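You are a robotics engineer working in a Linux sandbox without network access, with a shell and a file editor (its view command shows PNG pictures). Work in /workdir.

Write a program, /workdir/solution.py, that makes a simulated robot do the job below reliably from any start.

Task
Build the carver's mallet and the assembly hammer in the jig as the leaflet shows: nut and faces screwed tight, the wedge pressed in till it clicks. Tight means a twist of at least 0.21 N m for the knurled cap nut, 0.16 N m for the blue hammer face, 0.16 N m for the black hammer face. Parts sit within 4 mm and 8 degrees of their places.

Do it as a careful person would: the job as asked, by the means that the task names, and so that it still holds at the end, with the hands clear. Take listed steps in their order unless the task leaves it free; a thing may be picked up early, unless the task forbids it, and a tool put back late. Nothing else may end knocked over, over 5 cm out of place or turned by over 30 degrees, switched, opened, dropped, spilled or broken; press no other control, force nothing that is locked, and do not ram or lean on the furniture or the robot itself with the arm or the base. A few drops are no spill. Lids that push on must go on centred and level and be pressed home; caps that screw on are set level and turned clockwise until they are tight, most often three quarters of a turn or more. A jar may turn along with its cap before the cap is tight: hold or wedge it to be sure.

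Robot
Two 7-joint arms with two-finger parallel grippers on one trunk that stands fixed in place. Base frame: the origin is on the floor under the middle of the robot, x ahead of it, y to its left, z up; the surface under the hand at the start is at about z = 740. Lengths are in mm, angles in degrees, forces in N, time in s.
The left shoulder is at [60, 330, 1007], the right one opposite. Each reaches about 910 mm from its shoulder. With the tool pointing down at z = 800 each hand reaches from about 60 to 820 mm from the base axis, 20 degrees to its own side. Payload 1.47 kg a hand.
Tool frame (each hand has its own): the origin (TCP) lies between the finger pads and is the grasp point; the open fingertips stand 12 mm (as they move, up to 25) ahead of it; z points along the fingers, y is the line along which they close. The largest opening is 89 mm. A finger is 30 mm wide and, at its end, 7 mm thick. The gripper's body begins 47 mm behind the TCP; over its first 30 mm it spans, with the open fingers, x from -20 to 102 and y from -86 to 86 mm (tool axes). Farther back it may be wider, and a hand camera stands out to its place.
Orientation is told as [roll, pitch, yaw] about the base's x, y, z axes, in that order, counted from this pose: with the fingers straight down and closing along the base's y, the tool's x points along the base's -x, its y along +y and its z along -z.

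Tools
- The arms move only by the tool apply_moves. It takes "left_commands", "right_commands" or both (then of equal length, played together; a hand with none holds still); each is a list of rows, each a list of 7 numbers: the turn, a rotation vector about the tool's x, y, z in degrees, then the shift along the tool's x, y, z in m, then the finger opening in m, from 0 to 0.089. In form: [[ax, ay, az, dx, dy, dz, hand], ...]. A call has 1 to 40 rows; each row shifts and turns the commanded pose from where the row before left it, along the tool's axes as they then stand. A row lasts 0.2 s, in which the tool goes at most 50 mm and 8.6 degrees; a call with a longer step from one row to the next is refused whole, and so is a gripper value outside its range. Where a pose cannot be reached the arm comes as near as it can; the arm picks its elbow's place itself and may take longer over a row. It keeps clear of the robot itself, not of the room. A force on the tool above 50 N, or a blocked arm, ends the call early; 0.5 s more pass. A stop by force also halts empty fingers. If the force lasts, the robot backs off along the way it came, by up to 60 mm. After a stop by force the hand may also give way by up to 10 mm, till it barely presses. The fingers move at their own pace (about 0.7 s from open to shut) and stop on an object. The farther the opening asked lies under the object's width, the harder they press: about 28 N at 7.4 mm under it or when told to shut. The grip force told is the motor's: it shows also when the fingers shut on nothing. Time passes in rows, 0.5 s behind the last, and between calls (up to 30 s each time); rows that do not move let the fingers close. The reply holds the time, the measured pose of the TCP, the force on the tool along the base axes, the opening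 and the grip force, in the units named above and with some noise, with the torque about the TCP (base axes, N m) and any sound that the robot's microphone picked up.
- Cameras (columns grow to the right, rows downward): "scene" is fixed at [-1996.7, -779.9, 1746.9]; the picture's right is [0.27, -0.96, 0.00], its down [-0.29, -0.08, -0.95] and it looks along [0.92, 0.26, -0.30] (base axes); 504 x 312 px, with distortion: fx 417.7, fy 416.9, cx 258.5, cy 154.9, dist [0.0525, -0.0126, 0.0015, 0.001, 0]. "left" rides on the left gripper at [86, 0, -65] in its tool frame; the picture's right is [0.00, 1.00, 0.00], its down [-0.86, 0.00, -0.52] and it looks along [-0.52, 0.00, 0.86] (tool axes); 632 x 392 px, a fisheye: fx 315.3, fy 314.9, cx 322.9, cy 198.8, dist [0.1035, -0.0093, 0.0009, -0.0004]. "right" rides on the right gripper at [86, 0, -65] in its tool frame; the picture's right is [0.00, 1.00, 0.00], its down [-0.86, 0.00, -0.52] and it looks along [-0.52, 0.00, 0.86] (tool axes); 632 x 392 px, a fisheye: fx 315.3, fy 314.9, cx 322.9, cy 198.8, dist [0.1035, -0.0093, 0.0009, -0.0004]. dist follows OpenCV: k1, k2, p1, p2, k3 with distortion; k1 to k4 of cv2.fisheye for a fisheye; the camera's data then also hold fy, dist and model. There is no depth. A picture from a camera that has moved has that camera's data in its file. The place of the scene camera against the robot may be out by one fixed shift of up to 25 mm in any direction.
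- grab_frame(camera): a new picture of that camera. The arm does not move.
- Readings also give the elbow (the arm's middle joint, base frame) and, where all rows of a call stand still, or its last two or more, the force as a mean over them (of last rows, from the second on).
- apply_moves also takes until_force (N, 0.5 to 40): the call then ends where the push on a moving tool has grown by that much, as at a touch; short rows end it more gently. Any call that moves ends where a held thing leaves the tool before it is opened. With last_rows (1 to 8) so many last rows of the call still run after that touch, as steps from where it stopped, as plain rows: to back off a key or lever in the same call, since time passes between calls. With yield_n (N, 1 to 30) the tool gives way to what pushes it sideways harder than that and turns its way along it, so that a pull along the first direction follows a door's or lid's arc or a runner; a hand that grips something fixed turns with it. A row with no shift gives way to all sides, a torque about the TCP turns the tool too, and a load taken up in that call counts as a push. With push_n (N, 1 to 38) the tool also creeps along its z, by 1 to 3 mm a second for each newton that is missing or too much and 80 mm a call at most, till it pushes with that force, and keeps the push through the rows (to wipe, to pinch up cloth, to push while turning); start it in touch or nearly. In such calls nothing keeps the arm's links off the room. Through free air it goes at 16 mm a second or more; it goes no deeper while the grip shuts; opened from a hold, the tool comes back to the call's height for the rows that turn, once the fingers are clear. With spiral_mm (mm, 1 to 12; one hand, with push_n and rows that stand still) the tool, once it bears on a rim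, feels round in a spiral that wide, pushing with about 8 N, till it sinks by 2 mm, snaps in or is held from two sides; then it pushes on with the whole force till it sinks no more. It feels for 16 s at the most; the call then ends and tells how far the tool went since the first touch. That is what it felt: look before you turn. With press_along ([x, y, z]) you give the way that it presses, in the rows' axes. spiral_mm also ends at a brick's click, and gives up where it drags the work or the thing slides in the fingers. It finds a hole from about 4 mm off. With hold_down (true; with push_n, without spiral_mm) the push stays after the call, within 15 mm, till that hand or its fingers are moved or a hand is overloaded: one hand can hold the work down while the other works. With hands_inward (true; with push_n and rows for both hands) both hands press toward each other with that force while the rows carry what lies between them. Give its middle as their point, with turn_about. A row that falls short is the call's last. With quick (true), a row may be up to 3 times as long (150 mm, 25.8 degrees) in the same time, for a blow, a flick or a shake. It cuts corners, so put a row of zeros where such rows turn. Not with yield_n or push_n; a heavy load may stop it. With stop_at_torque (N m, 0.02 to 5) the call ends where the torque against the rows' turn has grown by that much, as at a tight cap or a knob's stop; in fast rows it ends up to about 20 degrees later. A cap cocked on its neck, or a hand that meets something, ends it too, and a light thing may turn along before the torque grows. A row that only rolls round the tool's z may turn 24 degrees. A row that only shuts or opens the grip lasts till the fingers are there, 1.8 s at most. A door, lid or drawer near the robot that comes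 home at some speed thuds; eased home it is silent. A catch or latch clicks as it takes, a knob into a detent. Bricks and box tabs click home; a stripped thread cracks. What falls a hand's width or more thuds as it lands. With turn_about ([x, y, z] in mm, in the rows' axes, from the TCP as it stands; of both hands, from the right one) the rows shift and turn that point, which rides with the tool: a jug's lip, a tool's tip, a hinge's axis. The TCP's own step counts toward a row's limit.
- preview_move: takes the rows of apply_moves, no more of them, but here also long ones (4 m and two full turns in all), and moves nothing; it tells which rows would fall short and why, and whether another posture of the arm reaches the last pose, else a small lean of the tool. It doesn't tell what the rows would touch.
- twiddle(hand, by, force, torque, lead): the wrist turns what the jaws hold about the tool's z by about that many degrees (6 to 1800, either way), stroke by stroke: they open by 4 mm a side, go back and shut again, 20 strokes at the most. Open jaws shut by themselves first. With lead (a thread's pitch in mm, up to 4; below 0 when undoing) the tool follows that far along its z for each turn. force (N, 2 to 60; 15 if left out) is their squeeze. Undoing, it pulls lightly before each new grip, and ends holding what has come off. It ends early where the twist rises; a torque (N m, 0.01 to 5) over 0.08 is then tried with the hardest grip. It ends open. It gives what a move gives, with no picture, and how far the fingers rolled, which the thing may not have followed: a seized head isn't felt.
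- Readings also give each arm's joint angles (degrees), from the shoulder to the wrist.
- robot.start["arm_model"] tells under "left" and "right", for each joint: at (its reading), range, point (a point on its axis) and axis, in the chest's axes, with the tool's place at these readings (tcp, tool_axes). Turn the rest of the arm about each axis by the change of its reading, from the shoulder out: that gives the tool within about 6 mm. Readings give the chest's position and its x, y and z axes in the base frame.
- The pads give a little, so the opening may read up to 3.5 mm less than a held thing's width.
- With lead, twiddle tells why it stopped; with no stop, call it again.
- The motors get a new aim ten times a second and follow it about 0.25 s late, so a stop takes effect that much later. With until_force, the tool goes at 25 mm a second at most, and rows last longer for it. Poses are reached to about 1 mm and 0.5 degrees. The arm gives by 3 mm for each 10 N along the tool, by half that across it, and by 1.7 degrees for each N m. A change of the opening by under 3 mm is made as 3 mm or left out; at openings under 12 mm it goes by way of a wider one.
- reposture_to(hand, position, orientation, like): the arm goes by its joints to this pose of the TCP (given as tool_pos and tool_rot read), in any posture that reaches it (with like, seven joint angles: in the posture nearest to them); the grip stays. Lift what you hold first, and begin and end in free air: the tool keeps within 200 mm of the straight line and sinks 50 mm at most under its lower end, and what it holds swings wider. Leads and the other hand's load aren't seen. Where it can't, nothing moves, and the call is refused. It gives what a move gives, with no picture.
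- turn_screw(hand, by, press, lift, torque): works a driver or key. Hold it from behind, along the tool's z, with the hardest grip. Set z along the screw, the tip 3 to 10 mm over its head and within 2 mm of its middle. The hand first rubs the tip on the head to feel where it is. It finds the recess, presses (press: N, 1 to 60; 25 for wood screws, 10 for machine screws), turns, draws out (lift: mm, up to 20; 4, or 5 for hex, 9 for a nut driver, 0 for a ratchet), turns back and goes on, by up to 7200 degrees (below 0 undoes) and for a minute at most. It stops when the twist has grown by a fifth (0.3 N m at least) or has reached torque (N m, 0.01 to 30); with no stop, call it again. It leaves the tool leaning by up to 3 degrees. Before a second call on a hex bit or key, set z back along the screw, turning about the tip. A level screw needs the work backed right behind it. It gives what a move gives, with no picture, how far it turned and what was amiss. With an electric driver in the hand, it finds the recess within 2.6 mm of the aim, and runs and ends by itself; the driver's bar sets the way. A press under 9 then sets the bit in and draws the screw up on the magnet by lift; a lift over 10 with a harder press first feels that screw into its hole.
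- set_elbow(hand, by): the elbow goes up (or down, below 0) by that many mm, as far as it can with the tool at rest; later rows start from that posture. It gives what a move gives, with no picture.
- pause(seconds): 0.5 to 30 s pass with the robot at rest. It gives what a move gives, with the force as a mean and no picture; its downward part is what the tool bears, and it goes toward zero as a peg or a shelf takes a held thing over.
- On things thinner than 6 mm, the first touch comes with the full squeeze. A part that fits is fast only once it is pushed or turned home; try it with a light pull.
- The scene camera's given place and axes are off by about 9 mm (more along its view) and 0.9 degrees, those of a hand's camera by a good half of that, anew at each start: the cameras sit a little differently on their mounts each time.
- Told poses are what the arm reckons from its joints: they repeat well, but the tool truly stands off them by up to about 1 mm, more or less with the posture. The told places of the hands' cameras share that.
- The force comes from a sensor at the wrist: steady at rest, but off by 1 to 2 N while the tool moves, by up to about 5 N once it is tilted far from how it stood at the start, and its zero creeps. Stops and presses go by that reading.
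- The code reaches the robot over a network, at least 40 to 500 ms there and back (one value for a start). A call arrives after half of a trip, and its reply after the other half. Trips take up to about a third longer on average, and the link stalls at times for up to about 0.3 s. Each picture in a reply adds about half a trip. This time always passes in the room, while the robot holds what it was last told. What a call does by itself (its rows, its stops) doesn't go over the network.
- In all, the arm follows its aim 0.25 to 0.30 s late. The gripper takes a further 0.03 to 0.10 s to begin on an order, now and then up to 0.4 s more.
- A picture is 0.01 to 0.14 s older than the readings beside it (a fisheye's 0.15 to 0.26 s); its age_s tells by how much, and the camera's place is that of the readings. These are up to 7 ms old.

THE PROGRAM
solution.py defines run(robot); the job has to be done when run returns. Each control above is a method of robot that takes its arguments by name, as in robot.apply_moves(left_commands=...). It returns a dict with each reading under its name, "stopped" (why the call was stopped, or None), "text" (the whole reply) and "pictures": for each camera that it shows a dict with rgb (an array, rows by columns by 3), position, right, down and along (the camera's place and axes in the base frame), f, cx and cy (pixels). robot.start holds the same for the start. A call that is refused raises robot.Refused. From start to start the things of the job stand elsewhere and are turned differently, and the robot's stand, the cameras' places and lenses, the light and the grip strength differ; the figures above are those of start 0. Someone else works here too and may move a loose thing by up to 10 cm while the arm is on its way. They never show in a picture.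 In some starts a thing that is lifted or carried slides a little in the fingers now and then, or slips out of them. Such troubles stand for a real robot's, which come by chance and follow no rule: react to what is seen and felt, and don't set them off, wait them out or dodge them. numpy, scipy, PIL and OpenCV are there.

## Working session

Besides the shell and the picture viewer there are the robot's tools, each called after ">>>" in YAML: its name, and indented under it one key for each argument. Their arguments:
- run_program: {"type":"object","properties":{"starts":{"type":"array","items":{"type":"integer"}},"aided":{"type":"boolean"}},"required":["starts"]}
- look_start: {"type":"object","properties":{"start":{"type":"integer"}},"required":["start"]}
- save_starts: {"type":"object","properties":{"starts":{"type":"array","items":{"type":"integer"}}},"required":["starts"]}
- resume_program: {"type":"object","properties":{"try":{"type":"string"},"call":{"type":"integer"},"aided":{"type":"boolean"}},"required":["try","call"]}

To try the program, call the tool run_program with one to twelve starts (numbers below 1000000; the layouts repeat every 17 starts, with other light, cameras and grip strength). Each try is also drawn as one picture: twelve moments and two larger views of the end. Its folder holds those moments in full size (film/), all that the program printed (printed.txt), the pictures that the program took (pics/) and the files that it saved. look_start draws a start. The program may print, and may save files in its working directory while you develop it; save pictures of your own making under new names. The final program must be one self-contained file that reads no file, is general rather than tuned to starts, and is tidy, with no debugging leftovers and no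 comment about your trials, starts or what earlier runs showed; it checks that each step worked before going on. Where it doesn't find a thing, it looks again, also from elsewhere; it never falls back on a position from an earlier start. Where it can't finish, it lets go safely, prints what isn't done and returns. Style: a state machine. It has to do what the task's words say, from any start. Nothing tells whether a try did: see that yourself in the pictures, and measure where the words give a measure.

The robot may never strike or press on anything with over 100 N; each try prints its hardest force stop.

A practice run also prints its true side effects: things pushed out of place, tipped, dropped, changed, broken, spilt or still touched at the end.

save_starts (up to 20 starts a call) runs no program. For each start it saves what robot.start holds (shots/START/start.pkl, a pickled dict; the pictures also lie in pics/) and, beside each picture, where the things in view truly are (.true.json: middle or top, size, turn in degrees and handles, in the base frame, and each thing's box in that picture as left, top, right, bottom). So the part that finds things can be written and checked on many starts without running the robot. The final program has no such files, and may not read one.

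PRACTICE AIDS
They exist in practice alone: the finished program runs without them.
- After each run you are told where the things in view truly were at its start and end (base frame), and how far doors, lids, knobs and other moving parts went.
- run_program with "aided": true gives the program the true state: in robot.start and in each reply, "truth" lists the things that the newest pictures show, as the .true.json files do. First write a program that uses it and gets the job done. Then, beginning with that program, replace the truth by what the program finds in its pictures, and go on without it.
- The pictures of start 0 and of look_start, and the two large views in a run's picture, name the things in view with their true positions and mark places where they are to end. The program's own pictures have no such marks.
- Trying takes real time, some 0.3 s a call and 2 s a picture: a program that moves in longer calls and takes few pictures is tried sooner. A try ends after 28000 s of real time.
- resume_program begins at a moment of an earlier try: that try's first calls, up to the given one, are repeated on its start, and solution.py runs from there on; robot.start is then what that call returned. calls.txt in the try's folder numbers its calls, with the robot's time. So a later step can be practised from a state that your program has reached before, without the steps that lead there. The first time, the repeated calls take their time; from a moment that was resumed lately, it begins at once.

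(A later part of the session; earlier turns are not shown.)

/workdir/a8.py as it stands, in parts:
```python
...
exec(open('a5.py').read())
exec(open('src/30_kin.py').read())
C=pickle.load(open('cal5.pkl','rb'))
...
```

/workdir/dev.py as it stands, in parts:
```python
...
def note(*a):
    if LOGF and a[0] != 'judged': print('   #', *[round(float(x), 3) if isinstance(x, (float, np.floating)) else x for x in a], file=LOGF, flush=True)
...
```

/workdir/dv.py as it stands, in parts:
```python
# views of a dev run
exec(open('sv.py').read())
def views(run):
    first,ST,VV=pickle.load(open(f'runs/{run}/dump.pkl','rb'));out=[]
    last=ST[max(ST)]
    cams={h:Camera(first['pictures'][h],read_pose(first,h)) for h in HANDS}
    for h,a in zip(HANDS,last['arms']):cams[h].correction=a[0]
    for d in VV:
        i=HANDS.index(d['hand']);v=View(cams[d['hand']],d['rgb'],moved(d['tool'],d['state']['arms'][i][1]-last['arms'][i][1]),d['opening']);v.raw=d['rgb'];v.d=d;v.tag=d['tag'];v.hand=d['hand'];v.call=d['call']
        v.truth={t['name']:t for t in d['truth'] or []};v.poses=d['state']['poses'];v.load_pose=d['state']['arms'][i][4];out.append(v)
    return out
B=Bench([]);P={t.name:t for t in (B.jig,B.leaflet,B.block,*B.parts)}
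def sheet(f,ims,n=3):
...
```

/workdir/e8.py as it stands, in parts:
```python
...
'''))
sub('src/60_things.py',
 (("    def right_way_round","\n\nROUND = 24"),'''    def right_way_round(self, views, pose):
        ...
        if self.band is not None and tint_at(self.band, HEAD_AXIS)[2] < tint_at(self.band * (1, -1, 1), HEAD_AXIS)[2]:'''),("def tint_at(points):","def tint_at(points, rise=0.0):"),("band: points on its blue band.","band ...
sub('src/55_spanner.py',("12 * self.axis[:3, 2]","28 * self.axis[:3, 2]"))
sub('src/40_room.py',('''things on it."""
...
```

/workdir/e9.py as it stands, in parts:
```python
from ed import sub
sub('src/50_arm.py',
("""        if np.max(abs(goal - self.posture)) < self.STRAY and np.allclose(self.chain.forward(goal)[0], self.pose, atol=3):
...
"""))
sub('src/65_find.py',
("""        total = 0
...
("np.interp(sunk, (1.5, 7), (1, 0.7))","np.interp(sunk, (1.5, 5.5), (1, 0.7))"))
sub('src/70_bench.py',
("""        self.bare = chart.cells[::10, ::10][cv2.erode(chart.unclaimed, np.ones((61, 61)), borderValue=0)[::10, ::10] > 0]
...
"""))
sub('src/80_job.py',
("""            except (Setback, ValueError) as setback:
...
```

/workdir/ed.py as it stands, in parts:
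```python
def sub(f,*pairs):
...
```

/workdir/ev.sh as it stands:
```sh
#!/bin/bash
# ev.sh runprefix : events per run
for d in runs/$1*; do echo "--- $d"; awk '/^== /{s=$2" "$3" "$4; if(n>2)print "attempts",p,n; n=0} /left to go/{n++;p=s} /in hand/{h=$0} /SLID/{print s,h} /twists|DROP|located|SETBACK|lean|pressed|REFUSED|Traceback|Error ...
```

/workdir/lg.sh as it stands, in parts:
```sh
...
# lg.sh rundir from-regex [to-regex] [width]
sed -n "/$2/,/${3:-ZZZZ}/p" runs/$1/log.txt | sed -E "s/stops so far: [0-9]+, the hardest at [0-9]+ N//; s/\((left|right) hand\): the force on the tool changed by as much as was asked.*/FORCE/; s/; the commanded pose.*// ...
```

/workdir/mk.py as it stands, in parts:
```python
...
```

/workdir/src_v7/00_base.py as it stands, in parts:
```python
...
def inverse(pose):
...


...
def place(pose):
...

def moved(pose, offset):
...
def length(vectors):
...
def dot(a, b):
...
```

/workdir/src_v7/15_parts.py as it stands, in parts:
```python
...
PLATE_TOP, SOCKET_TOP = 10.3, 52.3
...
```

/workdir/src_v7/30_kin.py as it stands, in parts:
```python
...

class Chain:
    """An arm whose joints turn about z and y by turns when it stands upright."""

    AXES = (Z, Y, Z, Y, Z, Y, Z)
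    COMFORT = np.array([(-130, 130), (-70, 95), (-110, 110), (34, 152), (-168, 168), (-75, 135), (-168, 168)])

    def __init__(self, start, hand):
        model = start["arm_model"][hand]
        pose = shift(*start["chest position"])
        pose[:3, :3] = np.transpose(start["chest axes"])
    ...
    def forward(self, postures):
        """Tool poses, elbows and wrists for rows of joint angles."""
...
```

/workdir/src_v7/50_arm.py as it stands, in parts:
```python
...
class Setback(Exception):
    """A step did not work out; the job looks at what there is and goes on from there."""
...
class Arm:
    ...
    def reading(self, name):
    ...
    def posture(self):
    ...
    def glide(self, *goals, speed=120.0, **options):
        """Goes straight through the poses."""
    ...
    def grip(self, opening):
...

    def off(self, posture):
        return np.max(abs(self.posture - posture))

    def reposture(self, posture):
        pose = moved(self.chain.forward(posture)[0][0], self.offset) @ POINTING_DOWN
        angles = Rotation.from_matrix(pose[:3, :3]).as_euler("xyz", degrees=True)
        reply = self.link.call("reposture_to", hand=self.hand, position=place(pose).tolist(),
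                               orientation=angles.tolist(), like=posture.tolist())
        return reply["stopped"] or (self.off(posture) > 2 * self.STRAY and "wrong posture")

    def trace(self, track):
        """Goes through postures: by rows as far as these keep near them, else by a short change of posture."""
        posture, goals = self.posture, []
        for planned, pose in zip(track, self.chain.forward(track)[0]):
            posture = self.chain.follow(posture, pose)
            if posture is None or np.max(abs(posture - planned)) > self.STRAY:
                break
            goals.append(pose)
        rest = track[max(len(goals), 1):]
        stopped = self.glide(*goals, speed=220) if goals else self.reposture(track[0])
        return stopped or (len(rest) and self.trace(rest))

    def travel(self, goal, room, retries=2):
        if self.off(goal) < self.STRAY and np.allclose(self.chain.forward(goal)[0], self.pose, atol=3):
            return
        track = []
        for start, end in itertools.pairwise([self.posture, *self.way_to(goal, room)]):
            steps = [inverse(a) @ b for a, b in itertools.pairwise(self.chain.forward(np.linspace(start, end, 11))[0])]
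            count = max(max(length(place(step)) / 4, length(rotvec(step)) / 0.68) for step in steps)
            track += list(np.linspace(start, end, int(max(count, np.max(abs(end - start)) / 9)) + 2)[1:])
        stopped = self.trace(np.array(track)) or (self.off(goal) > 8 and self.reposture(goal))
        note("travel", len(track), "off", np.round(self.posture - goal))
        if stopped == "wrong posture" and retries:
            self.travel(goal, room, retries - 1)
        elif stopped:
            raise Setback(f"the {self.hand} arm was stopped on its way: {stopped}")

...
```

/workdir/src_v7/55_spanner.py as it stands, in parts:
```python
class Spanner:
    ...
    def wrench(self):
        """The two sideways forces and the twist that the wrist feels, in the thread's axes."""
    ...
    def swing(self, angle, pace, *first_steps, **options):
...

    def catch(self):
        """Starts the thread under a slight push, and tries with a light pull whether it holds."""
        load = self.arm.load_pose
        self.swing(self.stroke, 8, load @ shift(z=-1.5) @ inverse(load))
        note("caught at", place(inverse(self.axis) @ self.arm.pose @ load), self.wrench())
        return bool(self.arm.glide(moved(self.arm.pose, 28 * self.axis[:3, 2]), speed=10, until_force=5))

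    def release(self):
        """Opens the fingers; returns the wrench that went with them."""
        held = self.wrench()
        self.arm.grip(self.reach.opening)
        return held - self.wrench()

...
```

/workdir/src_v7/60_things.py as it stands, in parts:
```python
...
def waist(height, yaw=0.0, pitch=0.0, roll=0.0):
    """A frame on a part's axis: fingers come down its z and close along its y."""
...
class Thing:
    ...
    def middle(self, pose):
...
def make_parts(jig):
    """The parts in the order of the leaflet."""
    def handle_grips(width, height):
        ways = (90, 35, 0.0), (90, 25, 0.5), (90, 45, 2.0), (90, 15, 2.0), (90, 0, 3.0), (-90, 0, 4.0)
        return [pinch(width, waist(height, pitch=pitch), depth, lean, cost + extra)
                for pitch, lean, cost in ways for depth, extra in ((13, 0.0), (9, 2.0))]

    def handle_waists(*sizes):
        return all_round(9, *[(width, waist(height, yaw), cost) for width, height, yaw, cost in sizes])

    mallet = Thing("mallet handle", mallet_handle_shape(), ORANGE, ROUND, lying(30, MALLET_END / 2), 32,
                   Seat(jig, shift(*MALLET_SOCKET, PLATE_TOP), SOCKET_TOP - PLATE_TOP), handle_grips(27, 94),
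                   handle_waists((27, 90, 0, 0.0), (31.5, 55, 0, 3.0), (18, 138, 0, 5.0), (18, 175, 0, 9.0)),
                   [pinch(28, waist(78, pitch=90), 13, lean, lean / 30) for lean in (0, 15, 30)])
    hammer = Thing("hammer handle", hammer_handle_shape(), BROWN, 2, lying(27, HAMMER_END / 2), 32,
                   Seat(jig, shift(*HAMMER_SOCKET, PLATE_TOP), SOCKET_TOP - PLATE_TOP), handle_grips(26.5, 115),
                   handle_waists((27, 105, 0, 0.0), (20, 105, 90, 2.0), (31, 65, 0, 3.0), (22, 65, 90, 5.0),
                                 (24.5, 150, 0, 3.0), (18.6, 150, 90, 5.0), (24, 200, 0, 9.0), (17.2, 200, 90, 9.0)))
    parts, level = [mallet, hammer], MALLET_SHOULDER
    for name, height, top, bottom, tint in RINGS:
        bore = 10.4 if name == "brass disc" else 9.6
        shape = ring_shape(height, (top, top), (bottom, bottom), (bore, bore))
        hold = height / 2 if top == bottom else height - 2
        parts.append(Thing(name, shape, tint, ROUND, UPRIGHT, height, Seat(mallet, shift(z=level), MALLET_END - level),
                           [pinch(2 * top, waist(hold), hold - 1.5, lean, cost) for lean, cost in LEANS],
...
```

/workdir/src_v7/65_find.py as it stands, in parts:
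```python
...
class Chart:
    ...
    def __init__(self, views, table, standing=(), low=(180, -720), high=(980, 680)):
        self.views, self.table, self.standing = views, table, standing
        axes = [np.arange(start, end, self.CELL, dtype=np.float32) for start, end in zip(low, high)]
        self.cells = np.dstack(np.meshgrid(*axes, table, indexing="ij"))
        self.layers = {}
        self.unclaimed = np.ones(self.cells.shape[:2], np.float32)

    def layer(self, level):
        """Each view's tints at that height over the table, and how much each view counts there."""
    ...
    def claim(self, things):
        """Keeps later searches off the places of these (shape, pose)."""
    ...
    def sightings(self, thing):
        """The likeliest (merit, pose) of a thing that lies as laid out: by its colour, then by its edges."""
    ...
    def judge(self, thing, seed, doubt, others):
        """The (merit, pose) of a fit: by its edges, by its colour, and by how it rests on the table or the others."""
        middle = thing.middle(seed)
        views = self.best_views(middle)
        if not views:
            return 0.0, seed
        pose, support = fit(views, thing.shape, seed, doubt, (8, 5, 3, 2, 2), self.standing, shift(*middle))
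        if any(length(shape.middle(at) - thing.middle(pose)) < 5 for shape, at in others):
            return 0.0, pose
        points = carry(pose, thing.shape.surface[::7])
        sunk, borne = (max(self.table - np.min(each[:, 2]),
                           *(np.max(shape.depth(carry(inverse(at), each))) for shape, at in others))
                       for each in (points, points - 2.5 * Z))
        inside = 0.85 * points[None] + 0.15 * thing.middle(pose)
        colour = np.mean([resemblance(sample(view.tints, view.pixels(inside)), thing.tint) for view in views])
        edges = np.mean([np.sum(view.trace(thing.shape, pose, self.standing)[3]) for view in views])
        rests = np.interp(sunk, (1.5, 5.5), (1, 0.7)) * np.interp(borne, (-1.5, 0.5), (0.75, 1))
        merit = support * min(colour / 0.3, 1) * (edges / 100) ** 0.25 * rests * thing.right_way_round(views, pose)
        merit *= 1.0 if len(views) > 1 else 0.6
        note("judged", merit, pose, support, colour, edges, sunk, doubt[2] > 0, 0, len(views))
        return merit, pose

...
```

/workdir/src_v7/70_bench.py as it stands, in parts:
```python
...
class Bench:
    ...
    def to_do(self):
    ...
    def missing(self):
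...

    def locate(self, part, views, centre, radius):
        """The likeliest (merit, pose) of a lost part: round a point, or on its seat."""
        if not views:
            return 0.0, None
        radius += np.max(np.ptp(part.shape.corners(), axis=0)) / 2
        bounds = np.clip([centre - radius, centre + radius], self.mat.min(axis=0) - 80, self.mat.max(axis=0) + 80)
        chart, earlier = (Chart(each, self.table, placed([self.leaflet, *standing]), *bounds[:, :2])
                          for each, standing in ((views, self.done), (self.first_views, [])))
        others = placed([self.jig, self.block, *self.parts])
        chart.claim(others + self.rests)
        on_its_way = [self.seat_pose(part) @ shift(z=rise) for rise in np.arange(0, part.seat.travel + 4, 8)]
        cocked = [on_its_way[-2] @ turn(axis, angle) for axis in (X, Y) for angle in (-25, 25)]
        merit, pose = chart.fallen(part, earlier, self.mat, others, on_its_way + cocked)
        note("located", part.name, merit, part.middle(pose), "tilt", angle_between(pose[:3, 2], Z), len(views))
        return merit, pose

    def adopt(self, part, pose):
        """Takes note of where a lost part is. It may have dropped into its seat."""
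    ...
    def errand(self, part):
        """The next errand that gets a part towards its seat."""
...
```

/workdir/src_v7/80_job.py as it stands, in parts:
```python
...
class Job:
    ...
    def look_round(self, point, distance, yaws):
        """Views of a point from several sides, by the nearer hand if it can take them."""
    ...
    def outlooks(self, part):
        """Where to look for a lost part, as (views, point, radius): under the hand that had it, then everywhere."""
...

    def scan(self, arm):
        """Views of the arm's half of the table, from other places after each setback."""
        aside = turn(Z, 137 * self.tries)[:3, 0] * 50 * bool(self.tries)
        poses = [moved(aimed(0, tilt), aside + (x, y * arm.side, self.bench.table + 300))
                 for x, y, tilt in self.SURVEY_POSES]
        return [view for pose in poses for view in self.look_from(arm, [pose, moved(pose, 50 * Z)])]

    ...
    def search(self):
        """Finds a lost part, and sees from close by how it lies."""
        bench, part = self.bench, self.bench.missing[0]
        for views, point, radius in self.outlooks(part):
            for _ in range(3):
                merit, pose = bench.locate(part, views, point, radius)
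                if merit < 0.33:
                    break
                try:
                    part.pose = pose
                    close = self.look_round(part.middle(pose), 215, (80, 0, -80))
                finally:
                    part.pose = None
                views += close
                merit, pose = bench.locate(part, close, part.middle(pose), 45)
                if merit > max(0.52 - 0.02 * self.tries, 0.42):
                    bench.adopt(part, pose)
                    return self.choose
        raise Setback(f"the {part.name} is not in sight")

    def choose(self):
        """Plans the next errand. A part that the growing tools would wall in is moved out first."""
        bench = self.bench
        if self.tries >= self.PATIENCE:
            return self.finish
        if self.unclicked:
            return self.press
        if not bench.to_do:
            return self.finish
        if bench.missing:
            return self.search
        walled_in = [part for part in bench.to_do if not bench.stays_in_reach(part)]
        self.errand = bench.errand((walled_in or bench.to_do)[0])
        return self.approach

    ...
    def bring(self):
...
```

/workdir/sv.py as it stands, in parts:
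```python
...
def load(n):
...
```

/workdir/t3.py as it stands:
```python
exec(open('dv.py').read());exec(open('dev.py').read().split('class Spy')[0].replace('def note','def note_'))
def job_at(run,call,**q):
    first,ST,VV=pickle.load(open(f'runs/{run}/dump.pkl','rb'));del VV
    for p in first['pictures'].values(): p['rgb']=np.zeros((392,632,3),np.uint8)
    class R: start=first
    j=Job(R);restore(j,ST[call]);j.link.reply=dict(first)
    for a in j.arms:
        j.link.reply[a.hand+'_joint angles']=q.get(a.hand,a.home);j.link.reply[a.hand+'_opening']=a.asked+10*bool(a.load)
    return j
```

```bash
cd /workdir && for s in 60 62 71; do echo "--- $s"; grep -B9 -A1 "has not caught" runs/026_start$s/log.txt | sed -E "s/stops so far: [0-9]+, the hardest at [0-9]+ N//; s/\((left|right) hand\): the force on the tool changed by as much as was asked.*/FORCE/; s/; the commanded pose.*//; s/'//g; s/ +/ /g; s/q \[[^]]*\]//" | cut -c1-190; done; grep -h -A1 "caught at" runs/026_start{64,67,68,72,73,75}/log.txt | grep "caught at" | cut -c1-100
```

```text
--- 60
 # look 
== insert blue face right tilt 0 after call 946 cpu 197
947 1960.7 apply r 2 [473.5, -208.3, 966.4] F [1.0, -0.1, -1.1] M [0.02, 0.04, 0.1] o 45.9 25.1 
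948 1962.5 apply r 5 {until_force: 8, yield_n: 2} [474.1, -197.1, 966.4] F [1.3, -0.1, -1.3] M [0.04, 0.05, 0.09] o 45.9 25.0  stopped in row 5 FORCE
 # left to go [0.78 0.62 6.01]
== screw blue face right tilt 0 after call 948 cpu 197
949 1968.6 apply r 26 {quick: False} [476.1, -196.3, 966.2] F [1.1, -0.1, -1.2] M [0.04, 0.05, 0.11] o 45.9 24.6 
 # caught at [1.29 0.14 2.69] [ 0.75 -1.44 -0.05]
950 1972.5 apply r 15 {until_force: 5} [475.2, -224.5, 965.9] F [1.1, 0.2, -1.0] M [0.01, 0.05, 0.12] o 45.9 24.6 
 # SETBACK the thread of the blue face has not caught
== recover blue face right tilt 0 after call 950 cpu 197
--- 62
 # look 
== insert blue face right tilt 25 after call 975 cpu 213
976 2069.9 apply r 2 [472.5, -210.3, 961.8] F [0.7, -1.0, -1.3] M [0.05, -0.06, 0.16] o 45.6 25.3 
977 2071.8 apply r 5 {until_force: 8, yield_n: 2} [473.3, -197.7, 961.8] F [1.2, -1.3, -1.3] M [0.07, -0.06, 0.14] o 45.6 25.3  stopped in row 5 FORCE
 # left to go [ 1.53 -0.37 4.56]
== screw blue face right tilt 25 after call 977 cpu 213
978 2077.9 apply r 26 {quick: False} [478.8, -197.1, 964.0] F [-0.4, -2.4, -0.3] M [0.13, 0.07, 0.1] o 45.6 25.2 
 # caught at [ 1.42 -1.09 1.48] [-0.51 -0.06 -0.07]
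979 2081.9 apply r 15 {until_force: 5} [477.6, -224.3, 964.2] F [0.7, -0.7, -1.4] M [0.12, 0.08, 0.07] o 45.6 25.7 
 # SETBACK the thread of the blue face has not caught
== recover blue face right tilt 25 after call 979 cpu 213
--- 71
 # look 
== insert black face left tilt 0 after call 865 cpu 190
866 1811.2 apply l 1 [575.0, 19.2, 966.7] F [0.4, 0.7, -0.7] M [-0.11, 0.04, -0.12] o 46.1 24.0 
867 1813.0 apply l 5 {until_force: 8, yield_n: 2} [576.3, 4.8, 966.2] F [-0.2, 0.3, -1.1] M [-0.21, 0.04, -0.11] o 46.1 24.4  stopped in row 5 FORCE
 # left to go [-0.79 0.71 2.93]
== screw black face left tilt 0 after call 867 cpu 190
868 1816.1 apply l 11 {quick: False} [576.4, 4.9, 966.6] F [0.2, 0.7, -1.5] M [-0.16, 0.03, -0.07] o 46.1 24.2 
 # caught at [-1.28 0.48 0.53] [-0.59 -1.4 0.03]
869 1819.8 apply l 14 {until_force: 5} [576.9, 33.4, 967.3] F [0.1, 0.4, -1.3] M [-0.18, 0.03, -0.07] o 46.1 24.2 
 # SETBACK the thread of the black face has not caught
== recover black face left tilt 0 after call 869 cpu 190
   # caught at [-1.02 -0.15  5.57] [0.23 0.68 0.04]
   # caught at [-1.04  0.45 -0.94] [-1.75 -3.61  0.05]
   # caught at [0.19 0.03 5.6 ] [-0.39  0.31  0.01]
   # caught at [ 0.52  1.3  -1.26] [-4.12 -1.61  0.04]
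   # caught at [ 1.5  -0.57 -0.68] [-4.   -0.93  0.05]
   # caught at [0.42 0.46 5.68] [-0.63  0.71  0.04]
   # caught at [0.15 1.75 0.18] [-0.92 -3.14  0.03]
   # caught at [ 0.67 -0.42 -1.32] [-3.75 -0.77  0.02]
   # caught at [-1.   -0.13  5.96] [-1.05  0.04  0.01]
   # caught at [-0.7   1.68 -1.08] [-0.   -0.    0.05]
   # caught at [ 0.86 -0.1  -1.07] [-2.95 -2.11  0.02]
   # caught at [-0.03 -2.7   7.04] [-1.83  0.9   0.03]
   # caught at [ 0.58  1.06 -1.36] [-1.75 -2.74  0.14]
   # caught at [ 0.79  0.09 -0.87] [-5.24 -2.29  0.01]
   # caught at [ 0.32 -0.4   5.91] [-1.72  0.97  0.03]
   # caught at [ 0.38  0.58 -0.46] [ 0.63 -0.1   0.05]
   # caught at [ 0.99  0.24 -0.84] [-2.13 -0.98  0.02]
```

```bash
cd /workdir && for s in 67 68 69; do echo "--- $s"; grep -B13 -A9 "wrong posture" runs/026_start$s/log.txt | grep -v "^==" | sed -E "s/F \[.*\] o [0-9.]+ [0-9.]+//; s/ +/ /g" | cut -c1-110; done; grep -c "travel" runs/026_start*/log.txt | tr '\n' ' '; grep -h "# travel" runs/026_start*/log.txt | python3 -c "
import sys,re,numpy as np
m=np.array([max(abs(float(x)) for x in re.findall(r'-?\d+\.',l.split('off')[1])) for l in sys.stdin]);print(len(m),[(t,int((m>t).sum())) for t in (8,15,30,45,60)])"
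```

```text
--- 67
195 350.4 repos l [534.2, 362.8, 916.1] q [-20 -1 16 130 2 43 -5]
196 352.1 repos l [534.3, 361.9, 915.5] q [-20 -1 16 129 -1 43 4]
 # travel 17 off [-60. -0. 54. 0. 24. 0. -70.]
197 353.7 apply l 2 [535.9, 361.4, 916.9] 
198 355.3 repos l [537.0, 360.8, 917.0] q [-19 -1 17 129 -9 43 30]
199 357.0 repos l [537.9, 360.7, 918.1] q [-18 -1 18 129 -12 43 38]
200 358.8 repos l [540.1, 359.9, 919.3] q [-18 -1 18 129 -15 43 47]
 # travel 8 off [-58. -0. 56. -0. 10. 0. -27.]
201 360.3 apply l 1 [541.0, 359.5, 920.1] 
202 361.7 repos l [541.7, 359.9, 921.3] q [-18 -1 18 129 -17 43 54]
203 363.3 repos l [542.4, 358.9, 920.9] q [-17 0 18 129 -19 43 58]
204 365.1 repos l [543.5, 358.5, 921.7] q [-17 -1 19 129 -21 43 62]
 # travel 7 off [-58. -0. 56. 0. 5. -0. -12.]
 # SETBACK the left arm was stopped on its way: wrong posture
205 369.2 apply l 15 [540.0, 357.8, 963.0] q [-17 -5 7 127 23 48 -70]
 # travel 15 off [ 0. -0. -0. 0. 0. -0. -0.]
206 371.0 pause l [540.2, 357.6, 963.5] 
207 pic left view 22
208 374.9 apply l 10 [535.5, 356.9, 955.2] q [-17 -4 15 126 -3 49 16]
209 376.5 repos l [536.6, 357.1, 956.2] q [ -3 -4 2 126 -8 49 26]
--- 68
151 272.1 repos l [488.9, 130.2, 911.7] q [ -6 -1 32 131 -4 42 12]
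152 273.7 repos l [489.2, 129.8, 912.5] q [ -6 -2 33 130 -6 42 21]
153 275.4 repos l [490.5, 130.3, 913.6] q [ 24 -1 3 130 -10 42 30]
154 276.6 apply l 1 [490.6, 128.9, 913.9] 
155 278.1 repos l [492.3, 128.4, 915.4] q [ 25 -1 4 130 -16 42 48]
156 279.6 repos l [492.9, 127.5, 916.2] q [ 25 -1 4 131 -19 42 56]
157 281.4 repos l [494.0, 127.0, 917.1] q [ 25 -1 5 131 -22 42 64]
 # travel 9 off [-40. 0. 40. 0. 5. -0. -10.]
158 282.6 apply l 1 [494.0, 126.4, 916.6] 
159 284.0 repos l [493.9, 125.8, 917.3] q [ 25 -1 5 131 -23 42 68]
160 286.0 repos l [494.9, 126.5, 917.4] q [ 25 -1 5 131 -24 42 69]
161 287.7 repos l [495.1, 125.2, 918.5] q [ 25 -1 5 130 -24 42 72]
 # travel 5 off [-40. 0. 40. -0. 2. -0. -2.]
 # SETBACK the left arm was stopped on its way: wrong posture
162 291.9 apply l 16 [497.3, 121.6, 954.6] q [ 23 -4 -4 128 23 47 -70]
163 293.2 repos l [497.1, 121.6, 955.3] q [ 23 -4 -4 127 22 47 -69]
 # travel 16 off [ 8. -0. -8. 0. -1. -0. 1.]
164 294.6 pause l [497.2, 121.5, 955.3] 
165 pic left view 20
166 299.1 apply l 15 [496.9, 128.7, 952.9] q [ 21 -4 9 128 -19 46 61]
--- 69
763 1819.7 repos r [577.8, -337.0, 1047.9] q [-10 -2 10 109 -4 62 15]
764 1821.6 repos r [578.3, -335.8, 1046.8] q [-10 -1 10 108 -1 62 7]
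 # travel 16 off [-72. -0. 78. 1. -19. -0. 69.]
765 1822.9 apply r 1 [578.6, -332.3, 1047.9] 
766 1824.5 repos r [578.6, -332.4, 1047.7] q [-10 -1 9 108 3 62 -9]
767 1826.3 repos r [579.4, -332.1, 1048.5] q [-10 -1 8 108 6 62 -16]
768 1828.2 repos r [580.4, -330.9, 1049.3] q [-11 -1 8 108 8 62 -24]
 # travel 9 off [-73. 0. 76. 0. -10. -0. 38.]
769 1830.0 apply r 1 [580.7, -330.3, 1050.4] 
770 1831.6 repos r [581.5, -329.4, 1050.5] q [-11 -1 7 108 10 62 -33]
771 1833.3 repos r [581.5, -329.1, 1051.7] q [-11 -1 7 107 12 63 -37]
772 1835.3 repos r [583.0, -328.5, 1052.6] q [-11 -1 7 107 12 63 -41]
 # travel 9 off [-74. 0. 75. -0. -5. 0. 21.]
 # SETBACK the right arm was stopped on its way: wrong posture
773 1839.0 apply r 12 [586.1, -339.2, 1052.1] q [ -7 0 11 107 -16 62 54]
774 1840.6 repos r [588.1, -339.9, 1054.9] q [ -6 0 12 107 -18 63 62]
775 1842.1 repos r [588.1, -340.1, 1054.8] q [ -6 0 12 107 -18 63 62]
 # travel 13 off [ 16. 0. -16. -0. -0. 0. 0.]
776 1843.7 pause r [588.1, -340.1, 1054.8] 
777 pic right view 90
runs/026_start60/log.txt:114 runs/026_start62/log.txt:122 runs/026_start64/log.txt:239 runs/026_start67/log.txt:92 runs/026_start68/log.txt:96 runs/026_start69/log.txt:259 runs/026_start71/log.txt:124 runs/026_start72/log.txt:88 runs/026_start73/log.txt:100 runs/026_start74/log.txt:106 runs/026_start75/log.txt:120 runs/026_start76/log.txt:155 1615 [(8, 106), (15, 53), (30, 16), (45, 13), (60, 7)]
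```

```bash
cd /workdir && cat > e10.py <<'E'
from ed import sub
sub('src/30_kin.py',
('''class Chain:
''','''def unlike(posture, other):
    """How far two postures differ. Where the upper arm stands upright, the first and third joint act as one."""
    change = posture - other
    idle = change[0] * max(1 - abs(posture[1]) / 8, 0)
    return np.max(abs(change - (idle, 0, -idle, 0, 0, 0, 0)))


class Chain:
'''))
sub('src/50_arm.py',
(('    def off(self, posture):','        pose = moved(self.chain.forward(posture)[0][0], self.offset)'),
'''    def reposture(self, posture):
        """Goes to a posture by the joints. The way is the robot's own choice, so it has to be short."""
        if unlike(self.posture, posture) > 3 * self.STRAY:
            return "wrong posture"
'''),
('(self.off(posture) > 2 * self.STRAY and','(unlike(self.posture, posture) > 2 * self.STRAY and'),
('np.max(abs(posture - planned)) > self.STRAY','unlike(posture, planned) > self.STRAY'),
('if self.off(goal) < self.STRAY and','if unlike(self.posture, goal) < self.STRAY and'),
('(self.off(goal) > 8 and','(unlike(self.posture, goal) > 8 and'),
('note("travel", len(track), "off", np.round(self.posture - goal))','note("travel", len(track), "off", np.round(self.posture - goal), stopped or "")'))
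sub('src/55_spanner.py',
(('    def catch(self):','    def release(self):'),
'''    def catch(self):
        """Starts the thread under a slight push, and tries with a light pull whether it holds."""
        arm, outward = self.arm, self.axis[:3, 2]
        idle = float(dot(arm.reading("contact_force"), outward))
        self.swing(self.stroke, 8, push_n=max(idle + 6, 1), press_along=(-arm.load_pose[:3, 2]).tolist())
        push = max(float(dot(arm.reading("contact_force"), outward)) - idle, 0)
        note("caught at", place(inverse(self.axis) @ arm.pose @ arm.load_pose), self.wrench(), idle, push)
        return bool(arm.glide(moved(arm.pose, 28 * outward), speed=10, until_force=push + 5))

'''))
sub('src/60_things.py',
('''    def handle_grips(width, height):
''','''    def handle_grips(width, height, yaw=0):
'''),
('waist(height, pitch=pitch), depth, lean, cost + extra)','waist(height, yaw, pitch), depth, lean, cost + extra)'),
('''SOCKET_TOP - PLATE_TOP), handle_grips(26.5, 115),
''','''SOCKET_TOP - PLATE_TOP),
                   handle_grips(26.5, 115) + handle_grips(19.5, 115, 90),
'''))
sub('src/65_find.py',
('''        self.unclaimed = np.ones(self.cells.shape[:2], np.float32)
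''','''        self.unclaimed = np.ones(self.cells.shape[:2], np.float32)
        self.ruled_out = []
'''),
('''        if any(length(shape.middle(at) - thing.middle(pose)) < 5 for shape, at in others):
''','''        if any(length(thing.middle(pose) - point) < radius for point, radius in self.ruled_out):
'''))
sub('src/70_bench.py',
('''    def locate(self, part, views, centre, radius):
        """The likeliest (merit, pose) of a lost part: round a point, or on its seat."""
''','''    def locate(self, part, views, centre, radius, checked=()):
        """The likeliest (merit, pose) of a lost part: round a point or on its seat, but not at a checked point."""
'''),
('''        chart.claim(others + self.rests)
        on_its_way''','''        chart.claim(others + self.rests)
        chart.ruled_out = [(shape.middle(pose), 5) for shape, pose in others] + [(point, 25) for point in checked]
        on_its_way'''))
sub('src/80_job.py',
('''    def scan(self, arm):
''','''    def sightings(self, part):
        """The (merit, pose) at one likely place of a lost part after the other, as seen from close by."""
        checked = []
        for views, point, radius in self.outlooks(part):
            for _ in range(2):
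                merit, pose = self.bench.locate(part, views, point, radius, checked)
                if merit < 0.33:
                    break
                checked.append(part.middle(pose))
                try:
                    part.pose = pose
                    close = self.look_round(checked[-1], 215, (80, 0, -80))
                finally:
                    part.pose = None
                views += close
                yield self.bench.locate(part, close, checked[-1], 45)

    def scan(self, arm):
'''),
(('        """Finds a lost part, and sees','    def choose(self):'),
'''        """Finds a lost part. A doubtful sighting counts only if the whole table shows no better one."""
        part, merit, pose = self.bench.missing[0], 0.44, None
        for sighting in self.sightings(part):
            merit, pose = max((merit, pose), sighting, key=lambda result: result[0])
            if merit > 0.61:
                break
        if pose is None:
            self.tries += 3
            raise Setback(f"the {part.name} is not in sight")
        self.bench.adopt(part, pose)
        return self.choose

'''))
E
python3 e10.py && awk 'length>120{print FILENAME":"FNR": "length}' src/*.py; export OMP_NUM_THREADS=1; timeout 300 python3 t22.py 026_start74 | tail -1; sed -n 1,40p ttrav.py | cut -c1-260; grep -h "located" runs/026_start{60,62,67,68,71,72,73,75}/log.txt runs/025_start{61,63,65,66,70}/log.txt | awk '$NF==3' | sed -E 's/.*located ([a-z ]+) ([0-9.]+) .*/\2 \1/' | sort -n | head -12 | tr '\n' ';'
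```

```text
exec(open('tplan.py').read().split('if __name__')[0])
for n in map(int,sys.argv[1:]):
    link,arms,b=setup(n);o=[];t0=time.time();M=link.robot;M.n.clear();slow=0
    def go(a,q,w):
        global slow
        t=time.time()
        try:a.travel(q,b.room())
        except Setback as s:o.append(f'**{w} {p.name} {s} {a.clearances(np.array([a.posture,q]),b.room()).round().tolist()}');M.put(a.hand,q);link.reply=M.out(0)
        slow=max(slow,time.time()-t)
    for _ in range(30):
        if not b.to_do:break
        p=([p for p in b.to_do if not b.stays_in_reach(p)] or b.to_do)[0]
        try:e=b.errand(p)
        except Setback as s:o.append('**'+p.name+' FAIL**');p.pose=b.seat_pose(p);b.done.append(p);continue
        a=e.arm;go(a.other,a.other.home,'park');go(a,e.fetch.posture,'fetch');a.grip(e.fetch.grip.width)
        a.load,a.load_pose,p.pose=p,inverse(e.fetch.grip.pose),None;go(a,e.bring.posture,'bring')
        if e.bring.helper:go(a.other,e.bring.helper.posture,'help');a.other.grip(e.bring.helper.opening)
        if e.to_seat:
            a.glide(e.bring.pose@shift(z=e.bring.short)@e.bring.grip.pose);a.glide(a.pose@shift(z=-55));b.done.append(p);p.pose=b.seat_pose(p)
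        else:p.pose=e.bring.pose;o.append('relay '+p.name)
        if e.fetch.cost+e.bring.cost>13 or e.bring.helper:o.append('%s %s%d %.0f s%d'%(p.name[:5],a.hand[0],angle_between(e.fetch.grip.pose[:3,2],-Z)+.5,e.fetch.cost+e.bring.cost,e.bring.stroke)+(' h%d'%(angle_between(e.bring.helper.grip.pose[:3,2],-Z)+.5) if 
        a.load=None;a.grip(e.bring.opening)
    print(n,'%.0fs'%(time.time()-t0),'slow %.1f'%slow,'sim %.0f'%M.r['time'],dict(M.n),' | '.join(o),flush=True)
0.422 collar;0.484 blue face;0.49 collar;0.498 collar;0.503 blue face;0.505 blue face;0.528 blue face;0.541 cap nut;0.572 collar;0.621 cap nut;0.658 blue face;0.668 cap nut;Traceback (most recent call last):
  File "/workdir/t22.py", line 6, in <module>
    for pose in p.alike(p.pose):
                ~~~~~~~^^^^^^^^
  File "src/60_things.py", line 79, in alike
    return [pose @ turn(Z, 360 * k / self.folds) for k in range(self.folds)]
            ~~~~~^~~~~~~~~~~~~~~~~~~~~~~~~~~~~~~
ValueError: matmul: Input operand 0 does not have enough dimensions (has 0, gufunc core with signature (n?,k),(k,m?)->(n?,m?) requires 1)
```

```bash
cd /workdir && export OMP_NUM_THREADS=1; cat > t24.py <<'E'
# t24.py run:part : plan at the last choose state in which the part's place is known and it's next
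exec(open('t3.py').read());import sys
for a in sys.argv[1:]:
    run,name=a.split(':');ST=pickle.load(open(f'runs/{run}/dump.pkl','rb'))[1]
    call=max(k for k in ST if ST[k]['state']=='choose' and ST[k]['poses'][name] is not None and name not in ST[k]['done']);j=job_at(run,call);b=j.bench;p=b.to_do[0];t=time.time()
    e=b.errand(p);print(a,call,e.arm.hand,e.to_seat,e.fetch.grip.width,e.fetch.cost,e.bring.cost,e.bring.topples,time.time()-t)
E
timeout 300 python3 t24.py "026_start74:hammer handle"; ./ev.sh 026_start62 200 | grep -E "collar|blue" | cut -c1-140
```

```text
026_start74:hammer handle 683 right True 19.5 2.1920141510610556 0.7052665701189673 False 0.02242255210876465
bring collar right 518 heard: thud
bring collar right DROP collar carry [ 458.49 -105.67 1074.42]
bring collar right SETBACK the collar is not in the fingers
search collar right located collar 0.779 [531.13 87.12 745.41] tilt 0.0 2
search collar right located collar 0.708 [531.98 86.57 750.66] tilt 12.419 2
take collar left SETBACK the collar is not in the fingers
search collar left located collar 0.859 [535.97 86.36 745.41] tilt 0.0 2
search collar left located collar 0.813 [536.38 86.62 745.11] tilt 4.993 3
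bring blue face DROP blue face carry [ 528.89 -302.37 847.82]
bring blue face SETBACK the blue face is not in the fingers
search blue face located blue face 0.831 [ 455.58 -204.55 751.41] tilt 0.0 2
search blue face located blue face 0.484 [ 457.3 -203.81 757.72] tilt 15.3 3
search blue face located blue face 0.483 [ 457.31 -203.8 757.9 ] tilt 15.534 5
search blue face located blue face 0.505 [ 457.03 -203.6 751.41] tilt 0.0 3
bring blue face in hand [ 4.14 -0.38 -4.82] [-0.14 0.99 -0.1 ] 0.807
steady blue face lean [-0.26 -0.12 -0.23] [-0.09 -0.15 -0.38] 0.641
screw blue face SETBACK the thread of the blue face has not caught
search blue face located blue face 0.782 [ 457.79 -204.49 756.07] tilt 4.621 2
search blue face located blue face 0.528 [ 458.1 -200.46 759.27] tilt 16.474 3
approach blue face SETBACK the blue face is not where it was
search blue face located blue face 0.797 [ 457.83 -204.5 755.78] tilt 5.087 2
search blue face located blue face 0.503 [ 455.76 -202.15 754.39] tilt 5.042 3
bring blue face in hand [ 2.57 -0.44 -6.95] [ 0.83 4.42 -0.64] 0.709
steady blue face lean [-0.38 -0.2 -0.01] [-0.06 -0.15 0.18] 0.645
screw blue face twists [0.26 0.29] to go 0.797 [ 0.56 -0.98 0.3 ]
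```

```bash
cd /workdir && export OMP_NUM_THREADS=1; timeout 500 python3 ttrav.py 3 2>&1 | tail -3 | cut -c1-300; python3 mk.py
```

```text
3 31s slow 2.6 sim 443 {'rows': 1155, 'calls': 169, 'repost': 71, 'maxhop': 28} relay blue face | cap n l25 6 s120 h60 | relay black face | black l0 8 s80 h0 | blue  r0 5 s200 h0
```

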